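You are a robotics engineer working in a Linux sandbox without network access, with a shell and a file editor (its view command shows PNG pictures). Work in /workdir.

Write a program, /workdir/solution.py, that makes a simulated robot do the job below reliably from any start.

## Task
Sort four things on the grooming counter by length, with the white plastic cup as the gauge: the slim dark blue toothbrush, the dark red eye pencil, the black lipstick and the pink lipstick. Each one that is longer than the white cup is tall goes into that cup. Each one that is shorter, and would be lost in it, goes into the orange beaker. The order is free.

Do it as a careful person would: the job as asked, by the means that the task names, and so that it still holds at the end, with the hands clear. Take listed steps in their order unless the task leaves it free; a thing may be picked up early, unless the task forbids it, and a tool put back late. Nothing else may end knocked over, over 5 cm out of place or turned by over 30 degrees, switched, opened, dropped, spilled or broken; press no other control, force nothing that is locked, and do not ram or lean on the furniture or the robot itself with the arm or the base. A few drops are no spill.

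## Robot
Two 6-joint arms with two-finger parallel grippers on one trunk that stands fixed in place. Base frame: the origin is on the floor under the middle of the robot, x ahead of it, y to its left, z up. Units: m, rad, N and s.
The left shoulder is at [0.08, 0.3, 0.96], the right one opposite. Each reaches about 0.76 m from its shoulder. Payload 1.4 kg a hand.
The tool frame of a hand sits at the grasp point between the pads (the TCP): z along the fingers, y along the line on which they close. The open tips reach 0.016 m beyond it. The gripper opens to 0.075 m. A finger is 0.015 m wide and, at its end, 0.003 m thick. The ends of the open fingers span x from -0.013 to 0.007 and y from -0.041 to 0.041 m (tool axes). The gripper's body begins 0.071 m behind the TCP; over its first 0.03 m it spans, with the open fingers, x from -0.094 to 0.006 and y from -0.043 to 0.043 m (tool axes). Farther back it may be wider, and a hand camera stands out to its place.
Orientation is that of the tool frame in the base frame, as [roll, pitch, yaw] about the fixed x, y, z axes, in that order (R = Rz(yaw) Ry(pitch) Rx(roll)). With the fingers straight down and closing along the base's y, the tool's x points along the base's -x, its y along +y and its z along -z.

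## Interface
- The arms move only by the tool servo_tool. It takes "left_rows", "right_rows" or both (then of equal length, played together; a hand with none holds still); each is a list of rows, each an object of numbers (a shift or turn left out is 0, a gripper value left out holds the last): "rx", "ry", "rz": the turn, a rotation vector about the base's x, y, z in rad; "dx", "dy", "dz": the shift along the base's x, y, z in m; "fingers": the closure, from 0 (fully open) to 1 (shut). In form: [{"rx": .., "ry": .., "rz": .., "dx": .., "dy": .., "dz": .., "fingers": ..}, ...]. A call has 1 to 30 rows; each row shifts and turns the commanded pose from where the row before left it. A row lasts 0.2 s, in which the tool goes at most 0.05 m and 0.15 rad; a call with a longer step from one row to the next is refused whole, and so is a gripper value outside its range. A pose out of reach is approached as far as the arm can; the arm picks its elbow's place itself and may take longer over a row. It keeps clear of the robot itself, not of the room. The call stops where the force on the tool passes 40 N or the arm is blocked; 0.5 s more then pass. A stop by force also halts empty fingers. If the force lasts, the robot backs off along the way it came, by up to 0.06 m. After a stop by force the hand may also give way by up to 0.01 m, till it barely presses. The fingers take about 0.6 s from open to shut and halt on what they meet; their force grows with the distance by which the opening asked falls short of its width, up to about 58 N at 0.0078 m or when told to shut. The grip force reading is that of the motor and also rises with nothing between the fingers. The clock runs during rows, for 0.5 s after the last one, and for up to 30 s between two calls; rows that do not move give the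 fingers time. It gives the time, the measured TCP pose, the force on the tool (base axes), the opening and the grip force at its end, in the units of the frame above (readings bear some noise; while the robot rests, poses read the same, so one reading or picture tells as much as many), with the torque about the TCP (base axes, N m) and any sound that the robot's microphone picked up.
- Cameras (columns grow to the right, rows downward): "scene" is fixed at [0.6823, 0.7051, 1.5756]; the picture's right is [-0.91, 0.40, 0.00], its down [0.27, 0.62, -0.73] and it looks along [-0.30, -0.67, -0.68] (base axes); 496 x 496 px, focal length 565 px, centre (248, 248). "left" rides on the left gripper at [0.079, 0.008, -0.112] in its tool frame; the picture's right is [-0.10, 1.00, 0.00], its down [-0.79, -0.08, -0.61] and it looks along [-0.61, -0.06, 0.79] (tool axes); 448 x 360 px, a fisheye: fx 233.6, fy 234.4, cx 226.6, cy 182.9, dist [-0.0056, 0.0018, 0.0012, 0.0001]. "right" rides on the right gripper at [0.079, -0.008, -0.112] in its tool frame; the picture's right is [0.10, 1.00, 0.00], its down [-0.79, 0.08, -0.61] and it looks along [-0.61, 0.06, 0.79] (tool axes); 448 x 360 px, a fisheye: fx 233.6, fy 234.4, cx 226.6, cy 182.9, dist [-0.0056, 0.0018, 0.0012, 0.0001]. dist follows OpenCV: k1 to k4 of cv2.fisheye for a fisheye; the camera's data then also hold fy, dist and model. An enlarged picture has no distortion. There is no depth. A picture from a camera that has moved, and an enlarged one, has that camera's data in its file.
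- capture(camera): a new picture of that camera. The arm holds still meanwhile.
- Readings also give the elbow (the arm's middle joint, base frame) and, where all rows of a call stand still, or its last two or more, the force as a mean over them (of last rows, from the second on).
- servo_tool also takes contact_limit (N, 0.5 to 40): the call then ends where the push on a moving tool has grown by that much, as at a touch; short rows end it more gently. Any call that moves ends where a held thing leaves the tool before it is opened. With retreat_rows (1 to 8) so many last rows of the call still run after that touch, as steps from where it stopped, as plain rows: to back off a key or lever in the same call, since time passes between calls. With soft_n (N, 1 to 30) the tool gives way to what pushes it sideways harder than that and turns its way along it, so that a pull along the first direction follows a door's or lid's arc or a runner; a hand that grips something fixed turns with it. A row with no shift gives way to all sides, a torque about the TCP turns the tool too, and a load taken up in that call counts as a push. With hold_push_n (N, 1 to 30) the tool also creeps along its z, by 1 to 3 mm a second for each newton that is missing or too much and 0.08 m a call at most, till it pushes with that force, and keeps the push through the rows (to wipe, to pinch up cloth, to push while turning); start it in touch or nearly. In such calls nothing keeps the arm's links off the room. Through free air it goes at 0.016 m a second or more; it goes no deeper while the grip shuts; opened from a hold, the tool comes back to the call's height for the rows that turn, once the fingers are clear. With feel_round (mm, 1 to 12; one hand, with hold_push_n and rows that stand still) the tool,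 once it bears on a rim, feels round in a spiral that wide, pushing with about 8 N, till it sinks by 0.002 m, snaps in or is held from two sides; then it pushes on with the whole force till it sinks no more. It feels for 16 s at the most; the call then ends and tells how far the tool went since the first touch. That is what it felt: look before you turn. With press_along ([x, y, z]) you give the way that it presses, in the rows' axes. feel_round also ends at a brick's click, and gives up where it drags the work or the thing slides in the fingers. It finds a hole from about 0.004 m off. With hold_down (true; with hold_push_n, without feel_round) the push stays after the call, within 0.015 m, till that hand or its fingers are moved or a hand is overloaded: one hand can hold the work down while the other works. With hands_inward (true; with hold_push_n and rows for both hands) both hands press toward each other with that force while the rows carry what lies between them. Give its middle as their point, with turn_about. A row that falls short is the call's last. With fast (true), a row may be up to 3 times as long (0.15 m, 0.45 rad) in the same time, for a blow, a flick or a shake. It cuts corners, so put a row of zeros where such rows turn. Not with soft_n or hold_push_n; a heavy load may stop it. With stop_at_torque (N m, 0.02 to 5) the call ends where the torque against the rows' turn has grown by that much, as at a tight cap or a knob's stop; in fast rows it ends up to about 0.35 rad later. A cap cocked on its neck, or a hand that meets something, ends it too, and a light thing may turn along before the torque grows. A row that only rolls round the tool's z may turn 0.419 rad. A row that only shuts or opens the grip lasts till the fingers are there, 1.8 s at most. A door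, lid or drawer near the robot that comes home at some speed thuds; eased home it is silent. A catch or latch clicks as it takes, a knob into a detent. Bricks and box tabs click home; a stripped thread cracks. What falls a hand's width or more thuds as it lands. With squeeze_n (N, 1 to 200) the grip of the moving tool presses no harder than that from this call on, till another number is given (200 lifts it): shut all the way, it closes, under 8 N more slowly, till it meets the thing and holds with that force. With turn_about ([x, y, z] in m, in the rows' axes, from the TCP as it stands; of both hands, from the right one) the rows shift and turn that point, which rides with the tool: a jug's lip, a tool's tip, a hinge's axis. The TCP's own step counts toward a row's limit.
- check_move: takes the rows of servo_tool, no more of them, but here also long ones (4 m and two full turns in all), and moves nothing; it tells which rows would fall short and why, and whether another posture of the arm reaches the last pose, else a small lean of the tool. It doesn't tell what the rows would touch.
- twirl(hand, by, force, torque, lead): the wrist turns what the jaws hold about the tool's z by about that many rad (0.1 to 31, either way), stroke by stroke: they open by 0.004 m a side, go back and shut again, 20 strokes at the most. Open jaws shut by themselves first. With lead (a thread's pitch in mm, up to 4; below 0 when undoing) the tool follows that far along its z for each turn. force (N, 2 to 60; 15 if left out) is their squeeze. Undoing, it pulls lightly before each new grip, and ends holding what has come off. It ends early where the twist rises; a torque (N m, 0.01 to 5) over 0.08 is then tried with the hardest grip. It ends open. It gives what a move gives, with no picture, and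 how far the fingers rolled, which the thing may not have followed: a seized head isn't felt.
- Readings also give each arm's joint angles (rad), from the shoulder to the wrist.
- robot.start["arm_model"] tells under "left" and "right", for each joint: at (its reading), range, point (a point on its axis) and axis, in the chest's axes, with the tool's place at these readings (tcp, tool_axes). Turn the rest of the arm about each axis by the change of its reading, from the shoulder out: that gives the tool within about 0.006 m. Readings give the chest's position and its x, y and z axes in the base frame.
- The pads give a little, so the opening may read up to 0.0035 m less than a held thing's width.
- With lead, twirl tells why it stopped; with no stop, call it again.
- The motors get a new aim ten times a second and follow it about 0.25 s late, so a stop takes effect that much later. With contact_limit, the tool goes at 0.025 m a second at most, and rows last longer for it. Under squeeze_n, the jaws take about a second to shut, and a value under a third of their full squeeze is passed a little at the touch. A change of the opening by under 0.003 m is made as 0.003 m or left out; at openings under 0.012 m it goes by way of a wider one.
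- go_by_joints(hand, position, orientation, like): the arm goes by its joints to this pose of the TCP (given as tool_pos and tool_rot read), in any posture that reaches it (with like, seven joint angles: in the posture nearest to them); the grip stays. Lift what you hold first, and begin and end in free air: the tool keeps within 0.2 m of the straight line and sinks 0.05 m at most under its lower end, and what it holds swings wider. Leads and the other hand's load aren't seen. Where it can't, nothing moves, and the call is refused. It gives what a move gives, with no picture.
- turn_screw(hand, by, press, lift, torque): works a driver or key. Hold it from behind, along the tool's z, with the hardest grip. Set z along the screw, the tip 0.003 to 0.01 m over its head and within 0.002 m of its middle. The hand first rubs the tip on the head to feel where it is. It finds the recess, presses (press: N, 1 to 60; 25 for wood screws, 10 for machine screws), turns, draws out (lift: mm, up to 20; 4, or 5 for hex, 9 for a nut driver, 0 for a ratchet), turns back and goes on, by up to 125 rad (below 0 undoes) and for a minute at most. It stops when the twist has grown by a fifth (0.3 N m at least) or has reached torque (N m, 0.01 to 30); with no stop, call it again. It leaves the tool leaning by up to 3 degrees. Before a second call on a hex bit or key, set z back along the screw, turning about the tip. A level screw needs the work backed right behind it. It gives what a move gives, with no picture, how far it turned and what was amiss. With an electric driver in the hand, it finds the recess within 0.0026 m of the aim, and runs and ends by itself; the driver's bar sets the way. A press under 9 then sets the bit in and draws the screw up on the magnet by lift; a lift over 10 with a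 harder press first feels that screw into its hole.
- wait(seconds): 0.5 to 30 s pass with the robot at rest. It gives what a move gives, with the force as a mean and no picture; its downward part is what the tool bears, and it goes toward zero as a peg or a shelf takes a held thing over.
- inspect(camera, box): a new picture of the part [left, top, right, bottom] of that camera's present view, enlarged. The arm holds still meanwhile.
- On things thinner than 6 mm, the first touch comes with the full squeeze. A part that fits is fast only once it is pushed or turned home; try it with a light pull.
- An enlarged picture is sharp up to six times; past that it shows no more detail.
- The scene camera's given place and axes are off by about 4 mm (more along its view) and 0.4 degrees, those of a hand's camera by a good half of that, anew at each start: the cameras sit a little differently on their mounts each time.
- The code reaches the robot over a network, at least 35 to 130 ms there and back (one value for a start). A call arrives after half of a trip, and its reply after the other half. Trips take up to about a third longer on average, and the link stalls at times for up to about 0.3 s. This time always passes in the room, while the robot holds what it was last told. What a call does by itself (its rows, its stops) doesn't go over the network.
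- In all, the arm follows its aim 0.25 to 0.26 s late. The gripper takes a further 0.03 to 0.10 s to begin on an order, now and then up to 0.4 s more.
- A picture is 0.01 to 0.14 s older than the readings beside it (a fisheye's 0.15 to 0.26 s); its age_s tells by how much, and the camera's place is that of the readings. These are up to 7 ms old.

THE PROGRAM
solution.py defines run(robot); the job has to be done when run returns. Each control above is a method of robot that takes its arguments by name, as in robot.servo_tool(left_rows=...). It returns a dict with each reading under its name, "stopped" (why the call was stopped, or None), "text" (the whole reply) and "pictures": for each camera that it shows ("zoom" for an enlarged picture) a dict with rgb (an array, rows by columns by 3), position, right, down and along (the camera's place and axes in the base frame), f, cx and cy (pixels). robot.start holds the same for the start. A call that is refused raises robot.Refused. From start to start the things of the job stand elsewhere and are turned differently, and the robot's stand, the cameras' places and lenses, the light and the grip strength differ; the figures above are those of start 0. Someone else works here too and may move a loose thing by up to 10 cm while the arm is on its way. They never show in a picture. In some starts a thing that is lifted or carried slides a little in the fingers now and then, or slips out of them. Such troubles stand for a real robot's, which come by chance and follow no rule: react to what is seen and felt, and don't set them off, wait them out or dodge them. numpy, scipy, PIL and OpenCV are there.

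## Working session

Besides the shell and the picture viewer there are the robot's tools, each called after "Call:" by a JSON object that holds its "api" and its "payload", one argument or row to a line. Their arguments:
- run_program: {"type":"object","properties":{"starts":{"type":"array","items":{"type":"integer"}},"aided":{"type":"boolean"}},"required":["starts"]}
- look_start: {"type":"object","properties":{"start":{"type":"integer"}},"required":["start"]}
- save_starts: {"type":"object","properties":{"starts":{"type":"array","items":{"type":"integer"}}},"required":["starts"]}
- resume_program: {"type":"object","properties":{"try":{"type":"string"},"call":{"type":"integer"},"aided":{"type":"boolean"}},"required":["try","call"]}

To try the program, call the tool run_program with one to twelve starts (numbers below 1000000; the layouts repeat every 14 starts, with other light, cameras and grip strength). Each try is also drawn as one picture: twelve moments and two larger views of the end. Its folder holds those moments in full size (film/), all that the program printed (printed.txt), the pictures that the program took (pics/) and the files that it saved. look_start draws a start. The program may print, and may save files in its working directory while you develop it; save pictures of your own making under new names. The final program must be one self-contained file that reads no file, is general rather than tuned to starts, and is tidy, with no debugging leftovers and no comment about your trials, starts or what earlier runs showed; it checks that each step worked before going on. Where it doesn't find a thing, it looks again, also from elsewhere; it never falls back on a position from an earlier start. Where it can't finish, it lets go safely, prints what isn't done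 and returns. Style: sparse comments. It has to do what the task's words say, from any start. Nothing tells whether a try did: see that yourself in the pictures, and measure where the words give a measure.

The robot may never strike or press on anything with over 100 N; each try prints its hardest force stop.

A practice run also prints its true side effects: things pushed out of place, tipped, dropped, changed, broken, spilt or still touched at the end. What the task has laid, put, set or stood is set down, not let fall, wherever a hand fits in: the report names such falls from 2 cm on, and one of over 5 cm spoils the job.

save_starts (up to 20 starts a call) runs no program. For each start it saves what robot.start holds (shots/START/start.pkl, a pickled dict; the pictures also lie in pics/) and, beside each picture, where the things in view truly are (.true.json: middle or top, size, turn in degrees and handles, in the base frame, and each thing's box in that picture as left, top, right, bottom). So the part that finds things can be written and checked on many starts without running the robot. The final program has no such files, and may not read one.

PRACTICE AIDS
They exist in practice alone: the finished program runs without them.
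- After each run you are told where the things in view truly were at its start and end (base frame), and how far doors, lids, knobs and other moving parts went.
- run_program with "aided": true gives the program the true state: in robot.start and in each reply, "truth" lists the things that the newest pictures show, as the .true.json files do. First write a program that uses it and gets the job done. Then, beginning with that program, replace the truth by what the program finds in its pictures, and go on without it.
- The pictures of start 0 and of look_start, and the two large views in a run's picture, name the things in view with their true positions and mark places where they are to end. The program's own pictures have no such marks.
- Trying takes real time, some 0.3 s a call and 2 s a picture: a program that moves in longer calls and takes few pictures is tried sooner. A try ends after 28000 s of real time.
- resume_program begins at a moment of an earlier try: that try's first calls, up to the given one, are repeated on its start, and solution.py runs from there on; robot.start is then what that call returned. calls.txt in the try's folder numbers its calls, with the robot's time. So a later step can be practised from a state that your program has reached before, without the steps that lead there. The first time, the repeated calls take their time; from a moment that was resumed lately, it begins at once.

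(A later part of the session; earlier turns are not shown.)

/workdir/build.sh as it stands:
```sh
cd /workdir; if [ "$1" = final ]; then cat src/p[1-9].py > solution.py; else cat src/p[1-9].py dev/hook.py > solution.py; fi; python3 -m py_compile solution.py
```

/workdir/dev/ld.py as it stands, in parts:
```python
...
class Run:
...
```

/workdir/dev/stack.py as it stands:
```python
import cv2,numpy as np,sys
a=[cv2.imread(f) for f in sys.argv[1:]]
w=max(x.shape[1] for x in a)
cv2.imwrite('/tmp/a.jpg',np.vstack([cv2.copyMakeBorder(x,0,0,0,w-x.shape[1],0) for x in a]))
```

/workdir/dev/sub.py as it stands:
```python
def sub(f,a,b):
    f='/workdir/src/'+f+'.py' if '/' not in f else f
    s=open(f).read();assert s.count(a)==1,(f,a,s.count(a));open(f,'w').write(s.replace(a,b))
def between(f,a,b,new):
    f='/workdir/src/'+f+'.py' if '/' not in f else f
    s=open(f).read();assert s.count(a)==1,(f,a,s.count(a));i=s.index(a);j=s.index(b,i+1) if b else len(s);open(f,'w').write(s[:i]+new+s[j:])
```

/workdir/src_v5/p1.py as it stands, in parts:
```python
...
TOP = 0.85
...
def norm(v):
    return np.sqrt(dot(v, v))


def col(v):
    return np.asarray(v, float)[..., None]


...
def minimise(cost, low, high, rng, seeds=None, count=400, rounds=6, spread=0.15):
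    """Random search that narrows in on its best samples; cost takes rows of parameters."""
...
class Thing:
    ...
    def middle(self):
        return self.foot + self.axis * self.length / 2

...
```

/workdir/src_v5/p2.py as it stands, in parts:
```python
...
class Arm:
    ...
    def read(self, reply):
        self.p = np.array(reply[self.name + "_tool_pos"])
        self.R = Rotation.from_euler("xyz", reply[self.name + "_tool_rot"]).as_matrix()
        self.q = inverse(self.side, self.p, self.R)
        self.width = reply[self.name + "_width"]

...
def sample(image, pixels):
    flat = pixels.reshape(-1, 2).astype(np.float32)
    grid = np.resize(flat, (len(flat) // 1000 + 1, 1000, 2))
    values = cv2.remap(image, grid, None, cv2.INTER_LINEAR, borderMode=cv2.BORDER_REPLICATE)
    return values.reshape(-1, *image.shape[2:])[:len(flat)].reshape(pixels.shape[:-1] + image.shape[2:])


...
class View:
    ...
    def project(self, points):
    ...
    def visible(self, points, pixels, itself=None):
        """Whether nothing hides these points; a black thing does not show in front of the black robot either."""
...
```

```bash
cd /workdir; cat src/p5.py; cat dev/hook.py; cat dev/ev.py
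```

```text
# ---------------------------------------------------------------- the job

class Job:
    def __init__(self, robot):
        self.robot, self.world = robot, World(robot)
        self.rng = self.world.rng
        self.tries = {thing: 0 for thing in self.world.items}
        self.relays = dict(self.tries)
        self.unseen, self.taken_from = set(), None

    def vessel_for(self, thing):
        return self.world.cup if thing.size > self.world.cup.size else self.world.beaker

    def undone(self):
        return [thing for thing in self.world.items if thing.place is not self.vessel_for(thing)]

    def next_thing(self):
        """The shortest that is left, so that nothing sticks up in the way; one that keeps failing comes last."""
        ready = [t for t in self.undone() if t.known and self.vessel_for(t).known and self.tries[t] < 6]
        return min(ready, key=lambda thing: (self.tries[thing] // 3, round(thing.length, 2)), default=None)

    # ---- looking

    def look(self, arms, focus=None, wide=()):
        """Updates the model from the scene camera, an enlargement of the focus, and these arms' cameras."""
        views = [View(self.robot.capture(camera="scene")["pictures"]["scene"], self.world)]
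        if focus is not None:
            half = 0.11 / views[0].pixel(focus)
            spot = np.clip(views[0].project(focus), half, views[0].shape - half)
            box = np.r_[spot - half, spot + half].tolist()
            views.append(View(self.robot.inspect(camera="scene", box=box)["pictures"]["zoom"], self.world))
        views += [View(self.robot.capture(camera=arm.name)["pictures"][arm.name], self.world, arm) for arm in arms]
        self.world.update(views, wide)
        return views

    def look_from_elsewhere(self, spot, wide):
        """Takes a hand's camera to a new place that looks steeply down on the spot."""
        options = []
        for arm in self.world.arms:
            planner = Planner(self.world, arm)
            wish = self.rng.normal(0, 0.3, 3) - Z

            def pose(params):
                return params[:, :3], facing(planner.bearing(params[:, :3]) + params[:, 3], params[:, 4], params[:, 5])

            def cost(params):
                p, R = pose(params)
                ray = spot - p - R @ [0.079, 0, -0.112]
                aim = dot(unit(ray), R @ unit(np.array([-0.25, 0, 1])))
                return (planner.posture(p, R, OPENING, 0.05) + 30 * ramp(aim, 0.97, 0)
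                        + 4 * (1 - unit(ray) @ unit(wish)) + 5 * norm(ray))

            low, high = [0.3, -0.5, 1.02, -0.6, -0.1, -1.7], [0.7, 0.5, 1.2, 0.6, 1.2, 1.7]
            params, value = minimise(cost, low, high, self.rng, None, 150)
            options.append((value + self.rng.random(), arm, *(part[0] for part in pose(params[None]))))
        _, arm, p, R = min(options, key=lambda option: option[0])
        if self.travel(Planner(self.world, arm), p, R):
            self.look([arm], spot, wide)
        self.park(arm)

    def find(self, things):
        """Looks for these things from several places until each is seen; one that is not counts as lost."""
        missing = [thing for thing in things if not thing.seen]
        for _ in range(4):
            if missing:
                spot = missing[0].middle if missing[0].known else self.rng.uniform([0.5, -0.35, TOP], [0.7, 0.35, TOP])
                self.look_from_elsewhere(spot, missing)
                missing = [thing for thing in missing if not thing.seen]
        for thing in missing:
            thing.known = thing.place is not None
        self.unseen = self.unseen - set(things) | set(missing)

    def undisturbed(self, arms, focus):
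        """Looks again; True if nothing has been moved meanwhile."""
        before = {thing: thing.ends for thing in self.world.things if thing.known and thing.place is None}
        views = self.look(arms, focus)
        return views if all(norm(thing.ends - ends).max() < 0.018 for thing, ends in before.items()) else None

    # ---- moving

    def travel(self, planner, p, R):
        arm = planner.arm
        path, cost = planner.route(p, R, arm.width)
        if cost > Planner.GOOD:
            path, cost = min((path, cost), planner.route(p, R, arm.width), key=lambda route: route[1])
        loaded = planner.thing and planner.thing.place is arm
        return cost < Planner.LIMIT and arm.glide(*path, 0.02 if loaded else 0.025)

    def park(self, arm):
        """Takes the arm to where its camera sees the counter and it hides nothing."""
        p, R = np.array([0.35, 0.24 * arm.side, 1.1]), facing(-0.35 * arm.side, 0.6)
        for _ in range(4):
            if norm(arm.tool()[0] - p) < 0.03 or self.travel(Planner(self.world, arm), p, R):
                break
            arm.shift(0.5 * stand_off(arm.tool()[1]))
        if arm.width < OPENING - 0.004 and arm.tool()[0][2] > 1.0:
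            arm.open_to(OPENING)

    def holds(self, arm, thing):
        return 0.3 * thing.radius < arm.width < 2 * thing.radius + 0.006

    def release(self, planner, vessel=None):
        """Opens the hand and draws it away; notes where the thing is left, or where it fell."""
        world, arm, thing = self.world, planner.arm, planner.thing
        if thing.place is arm:
            pose, held = world.carried(arm), self.holds(arm, thing)
            world.put(thing, *(thing.at_rest(*pose) if held and not vessel else pose), vessel)
            thing.fell_at = None if held else thing.middle
        arm.open_to(max(arm.width, planner.widest() if vessel else 2 * thing.radius + 0.012))
        p, R = arm.tool()
        arm.glide(p + col([0.5, 1, 1, 1]) * way_back(R) + col([0, 0, 0.4, 0.8]) * stand_off(R), R, 0.01, np.inf)

    def touch_down(self, arm, p, R):
        """Lowers the tool to a pose that should just touch the counter, and on until it does."""
        for depth in (0.0035, 0.007):
            if not arm.glide(p - depth * Z, R, 0.004, np.inf):
                return False
            if arm.tool()[0][2] > p[2] - depth + 0.002:
                break
        return True

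    # ---- the steps

    def pick(self, plan):
        """True if the thing is gripped, False if that failed, None if the plan no longer fits what is seen."""
        planner, world = plan.planner, self.world
        arm, thing, grasp = planner.arm, planner.thing, plan.params[:4]
        p, R = planner.grasp(*plan.pose(), grasp)
        if not self.travel(planner, p + stand_off(R), R):
            return False
        for shares in ([0.75, 0.45], [0.2, 0]):
            views = self.undisturbed([arm], thing.middle)
            if not views or planner.grasp_cost(*plan.pose(), grasp[None])[0] > Planner.LIMIT:
                arm.glide(p + stand_off(R), R)
                return None
            found, sight = views[-1].support(thing, thing.foot, thing.axis, 0.002)
            if found < 0.3 * sight - 0.05 or thing.gone:
                return False
            p, R = planner.grasp(*plan.pose(), grasp)
            if shares[-1]:
                arm.open_to(grasp[3])
            if not arm.glide(p + 0.008 * Z * thing.lies + col(shares) * stand_off(R), R, 0.008, 0.004):
                return False
        if thing.lies and not self.touch_down(arm, p, R):
            return False
        arm.shut()
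        for _ in range(2):
            if thing.lies and arm.width > 2 * thing.radius + 0.006:
                arm.open_to(grasp[3])
                arm.shift(0.002 * Z)
                arm.shut()
        if self.holds(arm, thing):
            world.hold(thing, arm)
        return thing.place is arm

    def lower(self, arm, thing, vessel, p, R):
        """Follows an insertion down, looking on the way; backs out again if the thing does not arrive inside."""
        for k, until in ((0, 4), (4, len(p))):
            went = arm.glide(p[k:until], R[k:until], 0.008, 0.005)
            if not self.holds(arm, thing):
                return False
            spot = vessel.middle
            self.look([arm], spot + 0.04 * Z)
            if not went or vessel.gone or norm(vessel.middle - spot) > 0.012:
                break
        else:
            if vessel.contains(thing.lower_end(*self.world.carried(arm)) + 0.04 * Z):
                return True
        above = max(1, np.sum(p[:, 2] > arm.tool()[0][2]))
        arm.glide(p[:above][::-1], R[:above][::-1], 0.008, 0.006)
        return False

    def insert(self, plan, vessel):
        planner, world = plan.planner, self.world
        arm, thing, params = planner.arm, planner.thing, plan.params[4:]
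        for attempt in range(8):
            foot, axis = thing.reversed(*world.in_hand) if plan.swapped else world.in_hand
            params, cost = planner.best_insertion(vessel, foot, axis, params)
            if cost > Planner.GOOD:
                params, cost = min((params, cost), planner.best_insertion(vessel, foot, axis), key=lambda r: r[1])
            if cost > Planner.LIMIT:
                return False
            p, R = (part[:, 0] for part in planner.insertion(vessel, foot, axis, params[None], np.linspace(0, 1, 11)))
            here = arm.tool()
            there = norm(p[0] - here[0]) < 0.02 and norm(rotvec(R[0] @ here[1].T)) < 0.25
            if attempt and vessel.seen and there:
                if self.lower(arm, thing, vessel, p, R):
                    self.release(planner, vessel)
                    return True
            elif not self.travel(planner, p[0], R[0]):
                return False
            if not self.holds(arm, thing):
                return False
            self.look(world.arms, (vessel.middle + arm.tool()[0]) / 2, [thing])
        return False

    def set_down(self, planner, middle, R, standing):
        """Sets the held thing on a free place of the counter, as near as may be to this one."""
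        arm, thing = planner.arm, planner.thing
        for attempt in range(5):
            p, axes, _ = planner.best_laying(middle, R, standing)
            away = 0.5 * stand_off(axes)
            here = arm.tool()
            if attempt and norm(p + away - here[0]) < 0.025 and norm(rotvec(axes @ here[1].T)) < 0.35:
                arm.glide(p + col([0.8, 0.4, 0]) * away + 0.008 * Z, axes, 0.008, 0.006)
                if not self.holds(arm, thing):
                    return False
                arm.glide(p, axes, 0.004, np.inf)
                self.release(planner)
                return True
            if not self.travel(planner, p + away, axes) and self.holds(arm, thing):
                arm.shift(0.03 * Z)
            if not self.holds(arm, thing):
                return False
            self.look([arm], arm.tool()[0], [thing])
        return False

    def let_go(self, planner):
        """Puts a thing that is still held back where it came from, and frees the hand."""
        arm, thing = planner.arm, planner.thing
        if not (thing.place is arm and self.holds(arm, thing) and self.set_down(planner, *self.taken_from)):
            self.release(planner)

    def sort(self, thing):
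        """One attempt to move the thing on toward its vessel."""
        world, vessel = self.world, self.vessel_for(thing)
        plan = choose_plan(world, thing, vessel, self.relays[thing] < 3)
        if plan.cost > Planner.LIMIT:
            self.tries[thing] += 2
            return
        planner, arm = plan.planner, plan.planner.arm
        self.park(planner.other)
        R = planner.grasp(*plan.pose(), plan.params[:4])[1]
        self.taken_from = thing.middle, R, not thing.lies
        held = self.pick(plan)
        if held is None:
            return
        if plan.direct:
            done = held and self.insert(plan, vessel)
        else:
            done = held and self.set_down(planner, plan.params[4:6] @ [X, Y], about(Z, plan.params[6]) @ R, False)
            self.relays[thing] += done
        if not done:
            self.tries[thing] += 1
            self.let_go(planner)
        self.park(arm)
        self.look(world.arms, thing.middle, [thing])
        self.find([thing, vessel])

    def work(self):
        world = self.world
        for arm in world.arms:
            arm.shift(0.08 * Z - 0.02 * X, 0.025)
            self.park(arm)
        world.map_counter(self.look(world.arms, wide=world.things))
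        self.find(world.things)
        for _ in range(30):
            if not self.next_thing():
                self.look(world.arms, wide=world.items)
            if not self.next_thing():
                break
            self.sort(self.next_thing())

    def clear_hands(self):
        for thing in self.world.items:
            if isinstance(thing.place, Arm):
                self.let_go(Planner(self.world, thing.place, thing))
        for arm in self.world.arms:
            self.park(arm)

    def report(self):
        for thing in self.world.items:
            if thing in self.undone():
                print(f"Not done: the {thing.name} is not in the {self.vessel_for(thing).name}.")
            elif thing in self.unseen:
                print(f"Not confirmed: the {thing.name} was let go in the {thing.place.name} but does not show there.")


def run(robot):
    job = Job(robot)
    for step in (job.work, job.clear_hands):
        try:
            step()
        except (robot.Refused, ValueError) as error:
            print(f"Stopped early: {error}")
    job.report()


# DEV HOOK
import pickle, time, traceback
np.set_printoptions(precision=1, suppress=True, linewidth=200)
_run = run
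_S = {'n': 0, 'log': [], 'clock': 0}
def _say(*a): print('[%d %.0fs]' % (len(_S['log']), _S['clock']), *a, file=_S['f'], flush=True)
def _desc(t):
    if not t.known: return t.name[:3] + ' ?'
    a = unit(t.axis)
    return '%s%s%s@%s el%.0f az%.0f x%.2f' % (t.name[:3], '' if t.seen else '!' if t.gone else '?', '' if t.place is None else '<' + t.place.name[:3] + '>', np.round(t.middle * 1e3).astype(int), np.degrees(np.arcsin(a[2])), np.degrees(np.arctan2(a[1], a[0])), norm(t.axis))
def _draw(v, w):
    z = 1
    im = v.rgb[:, :, ::-1].copy()
    for t in w.things:
        if not t.known: continue
        for part in t.parts:
            P = outline(part, t.foot, t.axis, v.eye, 8, 8 if t.wall else 2)[0]; U = v.project(P)
            for p, ok in zip(U, v.visible(P, U, t)):
                if abs(p).max() < 2000: cv2.circle(im, tuple(int(round(x)) for x in p), 1, ((0, 255, 0) if t.seen else (0, 0, 255)) if ok else (255, 200, 0), -1)
    for a in w.arms:
        p, R = a.tool()
        for side in (1, -1):
            for x, z_ in FINGER_TIP:
                u = v.project(p + R @ [x, side * a.width / 2, z_])
                if abs(u).max() < 2000: cv2.circle(im, tuple(int(round(x)) for x in u), 1, (0, 255, 255), -1)
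    return cv2.copyMakeBorder(im, 0, 496 - im.shape[0], 0, 0, 0)
def _wrap(cls, name, after):
    f = getattr(cls, name) if cls else globals()[name]
    def g(*a, **k):
        t = time.process_time(); r = f(*a, **k); after(r, time.process_time() - t, *a, **k); return r
    setattr(cls, name, g) if cls else globals().__setitem__(name, g)
def _looked(views, dt, job, arms, focus=None, wide=()):
    w = job.world; now = {t: (t.middle, t.seen, t.place) for t in w.things}; old = _S.get('old', {})
    ch = [t for t in w.things if t not in old or norm(now[t][0] - old[t][0]) > .003 or now[t][2] is not old[t][2] or t in wide or (not t.seen and t.place is None)]
    _S['old'] = now; _S['n'] += 1
    txt = ''
    for t in w.items:
        if isinstance(t.place, Arm):
            f, a = w.in_hand; u = unit(a); txt = ' inhand a=%.0f s=%.0f y=%.1f w=%.1f' % (np.degrees(np.arctan2(-u[0], -u[2])), -f @ u * 1e3, (f - (f @ u) * u)[1] * 1e3, t.place.width * 1e3)
    _say('look%d %.1fs' % (_S['n'], dt), '; '.join(_desc(t) + ' sc%.2f' % w.score(views, t, t.foot, t.axis, t.place) for t in ch) + txt)
    cv2.imwrite('look%02d.jpg' % _S['n'], np.hstack([_draw(v, w) for v in views]))
def _planned(pl, dt, world, thing, *a):
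    P = pl.params; s = f"{pl.planner.arm.name} {'D' if pl.direct else 'R'}{'s' if pl.swapped else ''} c={pl.cost:.1f} a={np.degrees(P[0]):.0f} spin={np.degrees(P[1]):.0f} s={P[2]*1e3:.0f} "
    _say('PLAN %.1fs' % dt, thing.name, s + (f"drop={P[6]*1e3:.0f} lean={np.degrees(P[7]):.0f}" if pl.direct else f"to={P[4:6]*1e3} turn={np.degrees(P[6]):.0f}"))
def _glided(r, dt, arm, p, R, *a, **k):
    p = np.reshape(p, (-1, 3))[-1]; _say('  glide', arm.name[0], np.round(p * 1e3).astype(int), 'err', (arm.tool()[0] - p) * 1e3, '' if r else 'STOPPED ' + str(_S['last'].get('stopped')), 'F', _S['last'].get(arm.name + '_wrist_force'))
_wrap(Job, 'look', _looked); _wrap(None, 'choose_plan', _planned); _wrap(Arm, 'glide', _glided)
_wrap(View, '__init__', lambda r, dt, v, pic, *a: setattr(v, 'rgb', pic['rgb']))
_wrap(Arm, 'shut', lambda r, dt, a: _say('  shut w=%.1f f=%s' % (a.width * 1e3, _S['last'].get(a.name + '_grip_force')), np.round(a.tool()[0] * 1e3, 1)))
_wrap(Planner, 'route', lambda r, dt, *a: r[1] > 3 and _say('  route cost %.1f' % r[1]))
_wrap(Planner, 'best_insertion', lambda r, dt, pl, *a: pl.thing.place is pl.arm and _say('  insertion c=%.1f drop=%.0f lean=%.0f foot=%s' % (r[1], r[0][2] * 1e3, np.degrees(r[0][3]), r[0][:2] * 1e3)))
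_wrap(Planner, 'best_laying', lambda r, dt, *a: _say('  laying c=%.1f' % r[2], r[0] * 1e3))
_wrap(Planner, 'widest', lambda r, dt, *a: _say('  widest %.0f' % (r * 1e3)))
for _n in ('pick', 'insert', 'set_down', 'lower', 'look_from_elsewhere'): _wrap(Job, _n, lambda r, dt, *a, _n=_n: _say(_n.upper(), r))
_wrap(World, 'map_counter', lambda r, dt, w, v: (_say('edge', w.edge * 1e3), cv2.imwrite('clutter.png', cv2.resize((w.clutter * 1000).astype(np.uint8), None, fx=4, fy=4, interpolation=0))))
def _dump(w):
    nm = lambda o: None if o is None else o.name
    return dict(x=w.belief.x.copy(), P=w.belief.P.copy(), things=[(t.known, t.seen, nm(t.place), getattr(t, 'fell_at', None)) for t in w.things], in_hand=w.in_hand,
                arms=[(a.p, a.R, a.q, a.width, a.way) for a in w.arms], edge=w.edge, clutter=w.clutter, tone={nm(k): v for k, v in w.counter_tone.items()})
_look = Job.look
def _looking(job, arms, focus=None, wide=()):
    b, i = _dump(job.world), len(_S['log']); r = _look(job, arms, focus, wide)
    _S.setdefault('states', []).append(dict(before=b, after=_dump(job.world), calls=(i, len(_S['log'])), wide=[t.name for t in wide])); return r
Job.look = _looking
class _Robot:
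    def __init__(s, r): s.r = r; s.start = r.start; s.Refused = r.Refused
    def __getattr__(s, name):
        def f(**k):
            rep = getattr(s.r, name)(**k); _S['log'].append((name, k, {a: b for a, b in rep.items() if a != 'text'}))
            if 'clock' in rep: _S['clock'] = rep['clock']; _S['last'] = rep
            if rep.get('stopped') or rep.get('heard') or any('of reach' in a for a in rep): _say('REPLY', str(rep['stopped'])[:70], rep.get('heard'), [b for a, b in rep.items() if 'of reach' in a])
            return rep
        return f
def run(robot):
    _S['f'] = open('trace.txt', 'w')
    try: _run(_Robot(robot))
    except Exception: print(traceback.format_exc()[-900:]); _say(traceback.format_exc())
    pickle.dump((robot.start, _S['log']), open('log.pkl', 'wb'))
    pickle.dump(_S.get('states'), open('states.pkl', 'wb'))
    print('calls', len(_S['log']), 'clock', _S['clock'], 'cpu %.0f' % time.process_time())
import sys,re
for d in sys.argv[1:]:
    out=[];last=''
    for l in open(d+'/trace.txt'):
        m=re.match(r'\[(\d+) \d+s\]\s+(.*)',l)
        if not m: out.append(l.rstrip());continue
        n,t=m.groups()
        if t.startswith('PLAN'):
            q=t.split();k=[i for i,x in enumerate(q) if x.startswith('c=')][0];out.append('\n   %s %s%s %s'%(q[2][:3],q[k-2][0],q[k-1],q[k][2:]))
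        elif t.startswith('insertion'): last=re.search(r'c=(\S+) drop=(\d+)',t).expand(r'c\1 d\2')
        elif t.startswith('widest'): out.append('(%s o%s)'%(last,t.split()[1]))
        elif t.startswith('shut'): out.append(t.split()[1])
        elif re.match(r'(PICK|LOWER|INSERT|SET_DOWN) (False|None)|LOOK_FROM|route',t): out.append('<%s@%s>'%(t[:16],n))
        elif t.startswith('REPLY'): out.append('<%s@%s>'%(t[6:].replace('None','').replace('[]','').strip()[:80],n))
        elif t.startswith('look'):
            m=re.search(r'inhand a=(\S+) s=(\S+)',t)
            if m and (not out or out[-1]!='%s/%s'%m.groups()): out.append('%s/%s'%m.groups())
            if t.split()[0]!='look1':
                for m in re.finditer(r'(\w\w\w[?!]?(?:<(?:ora|whi)>)?)@\[[^]]*\] el(\S+) az\S+ x\S+ sc(\S+?)(?:;|$| )',t): out.append('{%s:%s %s}'%(t.split()[0][4:],m[1],m[3]))
    print(d.split('/')[-1],' '.join(out))
```

```bash
cd /workdir; export OMP_NUM_THREADS=1 OPENBLAS_NUM_THREADS=1; cat > /tmp/p.py <<'E'
exec(open('/workdir/dev/sub.py').read())
between('p3','    def map_counter(self, views):','        cells = np.stack(np.indices', '''    def find_edge(self, views):
        """The counter's front edge: the line at the counter's height along which all views show one step in tone."""
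        along = np.linspace(-0.45, 0.45, 120)

        def cost(params):
            line = col(params[:, :1] + params[:, 1:] * along) * X + col(along) * Y + TOP * Z
            value = 0.2 * params[:, 0]
            for view in views:
                inner, outer = (view.project(line + d * X) for d in (0.004, -0.004))
                weight = sample(view.colours["bare"], inner) * view.visible(line, inner) * view.visible(line, outer)
                step = np.clip(sample(view.tones, inner) - sample(view.tones, outer), -0.15, 0.15)
                value += 0.12 * np.tanh(norm((step * col(weight)).sum(1)) / (weight.sum(1) + 10) / 0.12)
            return -value

        return minimise(cost, [0.35, -0.15], [0.55, 0.15], self.rng)[0]

    def map_counter(self, views):
        """Notes where the counter ends and how high other things stand; later searches discount what shows now."""
        self.survey, self.origin = views, {thing: thing.middle for thing in self.things if thing.known}
        self.edge = self.find_edge(views)
''')
E
python /tmp/p.py; cat > dev/edge2.py <<'E'
import sys,os
exec(open('/workdir/dev/ld.py').read())
for name in sorted(glob.glob('/workdir/runs/0[01][0-9]_*/states.pkl')):
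    name=name.split('/')[-2]
    if int(name[:3])<9 or int(name[:3]) in (12,13,14,15): continue
    r=Run(name); w=r.w; old=w.edge.copy(); t=time.time()
    res=[w.find_edge(w.survey) for _ in range(3)]
    print(name,'old',old*1e3,'new',*[np.round(e*1e3).astype(int) for e in res],'minx %.0f'%min(1e3*t.middle[0] for t in w.things),'%.1fs'%(time.time()-t))
E
python dev/edge2.py; ls runs/016_start210; cat shots/0/pics/*scene*.true.json | head -c 2500
```

```text
009_start15 old [462.5   -7.96] new [457  -6] [457  -6] [457  -6] minx 464 1.7s
009_start19 old [457.75  -4.48] new [455   1] [455   1] [455   1] minx 526 1.8s
009_start21 old [459.99 -10.52] new [453  -6] [453  -6] [453  -6] minx 463 1.4s
009_start23 old [464.85   6.39] new [460   5] [460   5] [460   5] minx 469 1.8s
009_start24 old [459.79   2.92] new [459  -5] [459  -5] [459  -5] minx 496 1.7s
009_start26 old [460.34   6.55] new [461   5] [461   5] [460   4] minx 473 1.5s
010_start14 old [448.75  -7.28] new [449   4] [449   4] [449   4] minx 490 1.1s
010_start16 old [466.1    1.91] new [460   3] [460   3] [460   3] minx 512 1.2s
010_start17 old [458.14  12.  ] new [456   4] [456   4] [456   4] minx 526 1.5s
010_start18 old [449.25  -1.22] new [450  -1] [450  -1] [450  -1] minx 503 1.4s
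010_start20 old [459.59   3.74] new [458  -6] [458  -6] [458  -6] minx 503 1.5s
010_start22 old [456.13  -5.27] new [455   2] [455   2] [455   2] minx 491 1.1s
010_start25 old [451.44  -6.99] new [450  -9] [450  -9] [450  -9] minx 487 1.0s
010_start27 old [456.96  -0.7 ] new [456   5] [456   5] [456   5] minx 492 1.1s
011_start101 old [459.33  14.33] new [459   8] [459   9] [459   8] minx 530 1.2s
011_start102 old [458.14  -3.54] new [456   8] [456   8] [456   8] minx 512 1.1s
011_start103 old [461.16  -0.1 ] new [460   8] [460   8] [460   8] minx 529 1.1s
011_start104 old [463.97  -6.57] new [464  -6] [464  -6] [464  -6] minx 509 1.1s
011_start105 old [454.09   5.56] new [452  11] [452  10] [452  11] minx 461 1.1s
011_start106 old [461.53  -4.92] new [460   1] [460   1] [460   2] minx 496 1.1s
011_start107 old [459.67 -10.36] new [453   6] [453   7] [453   7] minx 462 1.4s
011_start108 old [464.52   2.22] new [461  -3] [461  -4] [461  -4] minx 498 1.1s
011_start109 old [457.82   2.35] new [454  -2] [454  -2] [455  -1] minx 490 1.4s
011_start110 old [464.94   6.41] new [465   3] [465   3] [465   3] minx 478 1.6s
011_start111 old [454.11  -4.43] new [453  -1] [453  -1] [453  -1] minx 489 1.1s
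011_start113 old [457.85  -1.54] new [453  -7] [453  -7] [453  -6] minx 460 1.1s
016_start200 old [457.1    7.88] new [457  13] [457  13] [456  13] minx 513 1.1s
016_start201 old [460.86 -11.17] new [460   2] [460   2] [460   2] minx 532 1.1s
016_start202 old [460.16  -4.21] new [457  -6] [457  -6] [457  -6] minx 502 1.1s
016_start203 old [464.88   0.01] new [464   3] [464   4] [464   3] minx 473 1.1s
016_start204 old [461.18  -3.36] new [459   4] [459   4] [459   4] minx 494 1.0s
016_start205 old [462.66   3.2 ] new [462   4] [462   4] [462   4] minx 472 1.4s
016_start206 old [463.93   2.55] new [466  -3] [466  -4] [466  -4] minx 504 1.1s
016_start207 old [457.27  -1.38] new [457  -8] [457  -8] [457  -8] minx 493 1.3s
016_start208 old [454.62  -3.22] new [456  -4] [456  -4] [456  -4] minx 470 1.3s
016_start209 old [443.4   10.61] new [457  -2] [457  -2] [457  -2] minx 493 1.3s
016_start210 old [355.67 -29.53] new [449   8] [449   8] [449   8] minx 491 1.1s
016_start211 old [403.91  -3.32] new [464   2] [464   2] [464   2] minx 469 1.1s
calls.txt
clutter.png
film
film.png
log.pkl
look01.jpg
look02.jpg
look03.jpg
look04.jpg
look05.jpg
look06.jpg
look07.jpg
look08.jpg
look09.jpg
look10.jpg
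look11.jpg
look12.jpg
look13.jpg
look14.jpg
look15.jpg
look16.jpg
look17.jpg
look18.jpg
look19.jpg
look20.jpg
look21.jpg
look22.jpg
look23.jpg
look24.jpg
look25.jpg
look26.jpg
look27.jpg
look28.jpg
look29.jpg
look30.jpg
look31.jpg
look32.jpg
look33.jpg
look34.jpg
pics
printed.txt
solution.py
states.pkl
trace.txt
{"time_s": 0.0, "things": [{"name": "eye pencil", "centre": [0.503, -0.157, 0.854], "size": [0.125, 0.008, 0.007], "yaw": -121.0, "tilt": 0, "foot_top_z": [0.85, 0.857], "box": [145, 195, 164, 240]}, {"name": "rinsing cup", "centre": [0.642, 0.176, 0.898], "size": [0.088, 0.086, 0.096], "yaw": 117.0, "tilt": 0, "foot_top_z": [0.85, 0.946], "box": [89, 309, 154, 391]}, {"name": "lipstick", "centre": [0.61, -0.173, 0.882], "size": [0.02, 0.02, 0.064], "yaw": 90.0, "tilt": 0, "foot_top_z": [0.85, 0.914]}, {"name": "measuring beaker", "centre": [0.631, -0.052, 0.89], "size": [0.09, 0.088, 0.08], "yaw": -137.0, "tilt": 0, "foot_top_z": [0.85, 0.93], "box": [68, 222, 124, 287]}, {"name": "lipstick", "centre": [0.54, 0.017, 0.882], "size": [0.02, 0.02, 0.064], "yaw": 90.0, "tilt": 0, "foot_top_z": [0.85, 0.914], "box": [157, 273, 170, 287]}, {"name": "spare toothbrush", "centre": [0.511, 0.35, 0.858], "size": [0.011, 0.186, 0.017], "yaw": 120.0, "tilt": 0, "foot_top_z": [0.85, 0.866], "box": [214, 395, 294, 493]}, {"name": "lipstick cap", "centre": [0.61, -0.173, 0.901], "size": [0.021, 0.02, 0.043], "yaw": 90.0, "tilt": 0, "foot_top_z": [0.879, 0.922], "box": [88, 197, 102, 220]}, {"name": "lipstick cap", "centre": [0.54, 0.017, 0.901], "size": [0.021, 0.02, 0.043], "yaw": 90.0, "tilt": 0, "foot_top_z": [0.879, 0.922], "box": [154, 250, 168, 276]}, {"name": "gel brush", "centre": [0.735, -0.311, 0.856], "size": [0.132, 0.014, 0.012], "yaw": -92.0, "tilt": 0, "foot_top_z":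 [0.85, 0.862], "box": [17, 183, 29, 223]}, {"name": "brush soap bottle", "centre": [0.78, 0.3, 0.906], "size": [0.056, 0.056, 0.112], "yaw": -90.0, "tilt": 0, "foot_top_z": [0.85, 0.962], "box": [12, 429, 73, 496]}, {"name": "electric toothbrush power button", "centre": [0.763, 0.41, 0.94], "handles": [[0.761, 0.41, 0.94]], "moves": "slides", "axis": [1.0, 0.0, 0.0], "now": -0.0, "shut_open": [0.0, 0.002]}, {"name": "rechargeable battery", "centre": [0.76, 0.157, 0.875], "size": [0.014, 0.014, 0.05], "yaw": 90.0, "tilt": 0, "foot_top_z": [0.85, 0.9], "box": [36, 367, 54, 394]}, {"name": "brush soap bottle pump", "centre": [0.774, 0.3, 0.99], "handles": [[0.78, 0.3, 1.0]], "moves": "slides", "axis": [0.0, 0.0, -1.0], "now": -0.0, "shut_open": [0.0, 0.014], "box": [10, 410, 61, 442]}, {"name": "electric toothbrush", "centre": [0.78, 0.41, 0.95], "size": [0.03, 0.03, 0.2], "yaw": -90.0, "tilt": 0, "foot_top_z": [0.85, 1.05], "box": [17, 489, 26, 496]}, {"name": "rechargeable battery", "centre": [0
```

```bash
cd /workdir; export OMP_NUM_THREADS=1 OPENBLAS_NUM_THREADS=1; sh build.sh; python dev/ev.py runs/016_start204; grep -n "whi@\|whi?@\|PLAN\|LOWER\|widest\|insertion" runs/016_start204/trace.txt | cut -c1-260; cat runs/016_start204/printed.txt | tail -20
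```

```text
016_start204 
   pin lD 1.1 w=20.7 42/56 (c1.0 d2 o30) {7:pin<ora> 0.72} 
   bla lD 2.9 w=20.2 55/66 (c1.6 d5 o30) {13:bla<ora> 0.50} 
   eye rD 6.0 w=6.2 114/114 (c1.4 d2 o47) {19:eye<whi> 0.43} 
   too lRs 1.8 {21:too 0.71} <PICK None@116> 
   too lD 4.1 w=9.0 111/111 {25:whi 0.48} {25:eye?<whi> 0.00} 111/111 {26:whi 0.64} {26:eye?<whi> 0.00} (c3.3 d6 o50) {27:too<whi> 0.50} {28:pin<ora> 0.61} {28:bla<ora> 0.58} {28:eye<whi> 0.42} {28:too<whi> 0.42}
5:[7 12s] look1 4.0s whi@[607 207 899] el90 az-38 x1.02 sc0.54; ora@[619  38 890] el90 az-48 x1.01 sc0.92; pin@[494  59 886] el90 az-117 x0.99 sc0.86; bla@[ 565 -130  885] el90 az-157 x0.98 sc0.82; eye@[516 -70 854] el-0 az18 x1.00 sc0.76; too@[509 344 855] el
7:[7 12s] PLAN 1.8s pink lipstick left D c=1.1 a=43 spin=-29 s=56 drop=3 lean=-4
15:[18 32s]   insertion c=1.0 drop=2 lean=-3 foot=[14.7 -7.5]
18:[23 38s]   insertion c=1.0 drop=2 lean=-3 foot=[14.1 -7.3]
23:[31 46s] LOWER True
24:[31 46s]   widest 30
29:[39 59s] PLAN 2.7s black lipstick left D c=2.9 a=54 spin=-8 s=62 drop=11 lean=3
37:[50 83s]   insertion c=1.5 drop=6 lean=5 foot=[-15.6  -1.5]
40:[55 88s]   insertion c=1.6 drop=5 lean=6 foot=[-16.2   0.4]
45:[63 97s] LOWER True
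46:[63 97s]   widest 30
51:[71 109s] PLAN 1.9s eye pencil right D c=6.0 a=115 spin=11 s=108 drop=11 lean=22
60:[83 129s]   insertion c=1.9 drop=3 lean=26 foot=[ -8.7 -17.7]
63:[89 138s]   insertion c=1.4 drop=2 lean=26 foot=[-11.8 -15.1]
68:[97 148s] LOWER True
69:[97 148s]   widest 47
74:[106 162s] PLAN 5.1s toothbrush left Rs c=1.8 a=108 spin=2 s=87 to=[527.  368.8] turn=-91
81:[116 186s] PLAN 1.5s toothbrush left D c=4.1 a=116 spin=-2 s=106 drop=9 lean=28
90:[128 202s]   insertion c=3.7 drop=10 lean=28 foot=[-21.4   1.7]
93:[134 212s]   insertion c=3.3 drop=6 lean=25 foot=[-20.6   2. ]
95:[138 218s] look25 2.1s whi@[602 206 899] el90 az134 x1.02 sc0.48; eye?<whi>@[614 223 915] el58 az54 x1.04 sc0.00; too?<lef>@[ 652  178 1007] el48 az-34 x1.04 sc0.68 inhand a=111 s=111 y=3.2 w=9.0
97:[144 227s] look26 1.8s whi@[598 214 899] el90 az-171 x1.02 sc0.64; eye?<whi>@[612 234 915] el58 az54 x1.04 sc0.00; too?<lef>@[626 178 963] el72 az-45 x1.04 sc0.00 inhand a=111 s=111 y=3.2 w=9.0
98:[144 227s] LOWER True
99:[144 227s]   widest 50
calls 155 clock 240.6 cpu 63
```

```bash
cd /workdir; sed -n 74,110p runs/016_start204/trace.txt | cut -c1-330; python dev/stack.py runs/016_start204/look24.jpg runs/016_start204/look25.jpg runs/016_start204/look26.jpg
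```

```text
[106 162s] PLAN 5.1s toothbrush left Rs c=1.8 a=108 spin=2 s=87 to=[527.  368.8] turn=-91
[107 175s]   glide l [492 329 951] err [ 0.5 -2.1  3.1]  F [0.6, -0.8, 1.9]
[110 175s] look20 0.6s 
[112 182s]   glide l [497 333 913] err [ 0.3 -2.3  2.7]  F [-0.2, -0.8, 2.2]
[115 182s] look21 2.1s too@[581 338 855] el-0 az36 x1.03 sc0.71
[116 186s]   glide l [492 330 951] err [-1.5  0.2  0.1]  F [1.3, 1.8, -2.0]
[116 186s] PICK None
[116 186s] PLAN 1.5s toothbrush left D c=4.1 a=116 spin=-2 s=106 drop=9 lean=28
[117 190s]   glide l [577 337 949] err [-0.9 -2.1  2.8]  F [-6.7, -0.2, -1.1]
[120 190s] look22 0.6s 
[122 194s]   glide l [584 341 912] err [-0.1 -0.9  2.4]  F [0.3, -0.5, 1.9]
[125 194s] look23 0.6s 
[126 197s]   glide l [590 345 876] err [-0.7 -2.   3. ]  F [-1.9, -1.4, 1.3]
[127 199s]   glide l [590 345 864] err [ 0.7 -1.8  3.1]  F [-0.2, -0.5, 1.4]
[128 202s]   shut w=9.0 f=35.2 [590.9 343.6 866.6]
[128 202s] PICK True
[128 202s]   insertion c=3.7 drop=10 lean=28 foot=[-21.4   1.7]
[130 212s]   glide l [ 671  183 1044] err [-0.8  1.1  1.9]  F [-7.5, 1.1, -2.3]
[134 212s] look24 1.2s too<lef>@[ 668  189 1029] el42 az-23 x1.04 sc0.62 inhand a=111 s=111 y=3.2 w=9.0
[134 212s]   insertion c=3.3 drop=6 lean=25 foot=[-20.6   2. ]
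[135 218s]   glide l [ 653  176 1027] err [ 0.1 -2.  -2. ]  F [6.4, -1.9, 0.3]
[138 218s] look25 2.1s whi@[602 206 899] el90 az134 x1.02 sc0.48; eye?<whi>@[614 223 915] el58 az54 x1.04 sc0.00; too?<lef>@[ 652  178 1007] el48 az-34 x1.04 sc0.68 inhand a=111 s=111 y=3.2 w=9.0
[141 227s]   glide l [618 182 966] err [ 2.3 -4.8 14.6]  F [0.2, -1.8, 1.7]
[144 227s] look26 1.8s whi@[598 214 899] el90 az-171 x1.02 sc0.64; eye?<whi>@[612 234 915] el58 az54 x1.04 sc0.00; too?<lef>@[626 178 963] el72 az-45 x1.04 sc0.00 inhand a=111 s=111 y=3.2 w=9.0
[144 227s] LOWER True
[144 227s]   widest 50
[146 234s]   glide l [560 225 999] err [ 0.7 -1.3  1.4]  F [3.4, 0.1, -2.1]
[146 234s] INSERT True
[147 239s]   glide l [ 350  240 1100] err [0.4 0.7 1.3]  F [-4.1, 1.2, -5.6]
[152 241s] look27 2.2s too<whi>@[618 231 945] el67 az20 x1.04 sc0.50
[155 241s] look28 4.7s pin<ora>@[621  31 890] el69 az-29 x1.00 sc0.61; bla<ora>@[605  40 893] el83 az-137 x0.99 sc0.58; eye<whi>@[607 227 916] el58 az48 x1.04 sc0.42; too<whi>@[615 225 944] el63 az28 x1.04 sc0.42
```

View /tmp/a.jpg

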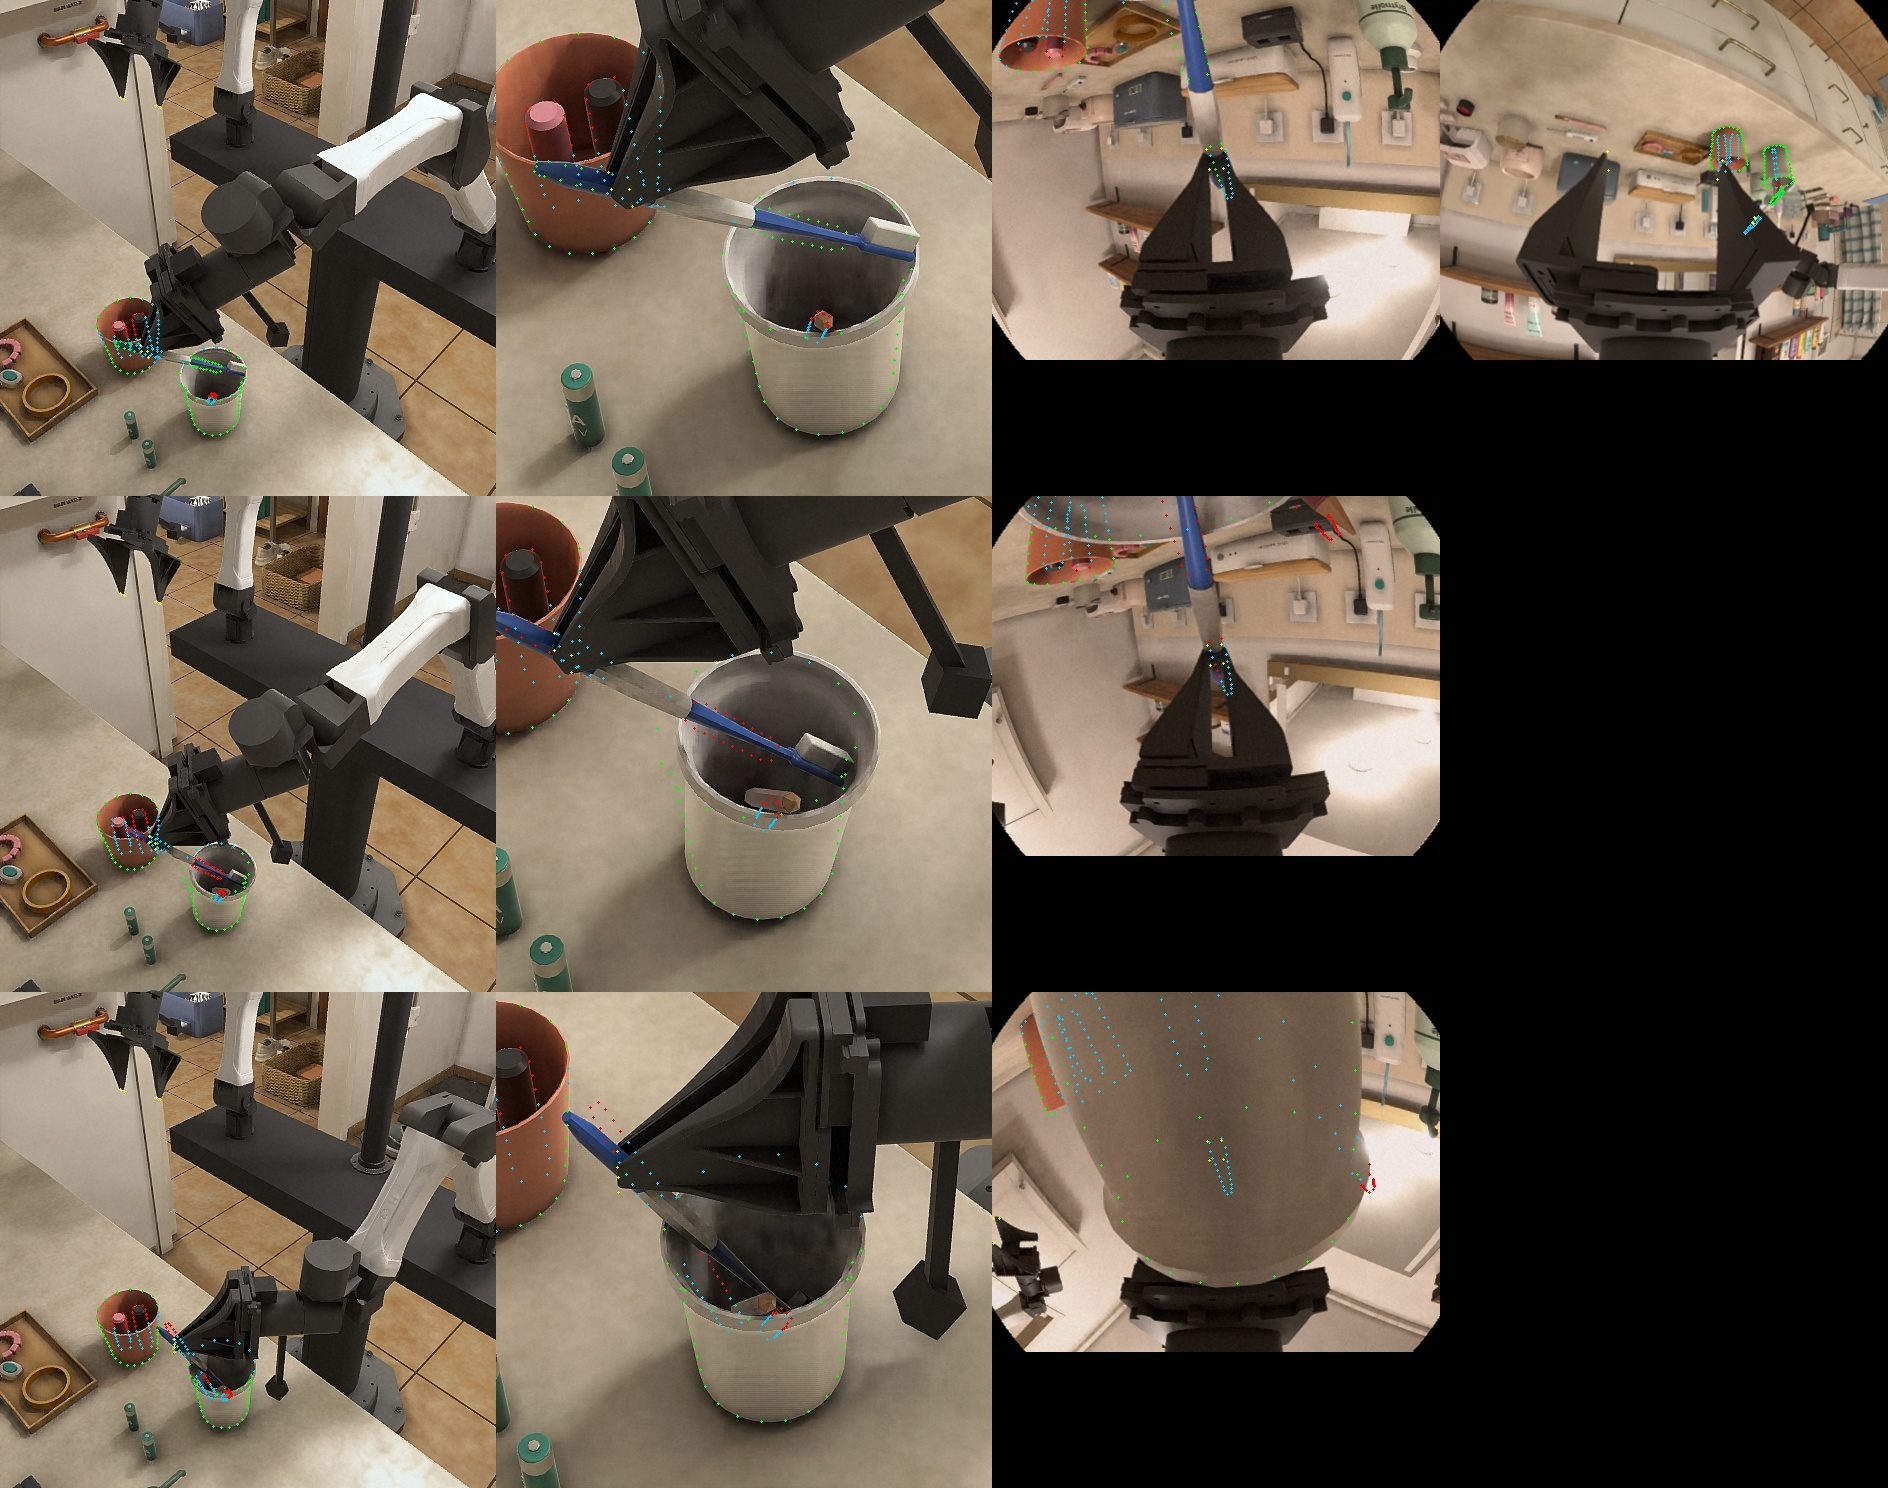

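```bash
cd /workdir; sed -n 5p runs/016_start204/trace.txt; python dev/stack.py runs/016_start204/look20.jpg runs/016_start204/look21.jpg runs/016_start204/look22.jpg; cat dev/fin.py
```

```text
[7 12s] look1 4.0s whi@[607 207 899] el90 az-38 x1.02 sc0.54; ora@[619  38 890] el90 az-48 x1.01 sc0.92; pin@[494  59 886] el90 az-117 x0.99 sc0.86; bla@[ 565 -130  885] el90 az-157 x0.98 sc0.82; eye@[516 -70 854] el-0 az18 x1.00 sc0.76; too@[509 344 855] el0 az-147 x1.03 sc0.56
import sys,os
exec(open('/workdir/dev/ld.py').read())
for name in sys.argv[1:]:
    name=os.path.basename(name); r=Run(name); w=r.w
    v=r.at(len(r.S),'after'); v=[x for x in v if x.arm or x.focal[0]<900]
    pl=[t.place for t in w.items]
    w.update(v,w.items)
    bad=[desc(t) for t,p in zip(w.items,pl) if t.place is not p]
    print(name,len(v),''.join('+' if t.seen else '-' for t in w.items),bad or '',flush=True)
```

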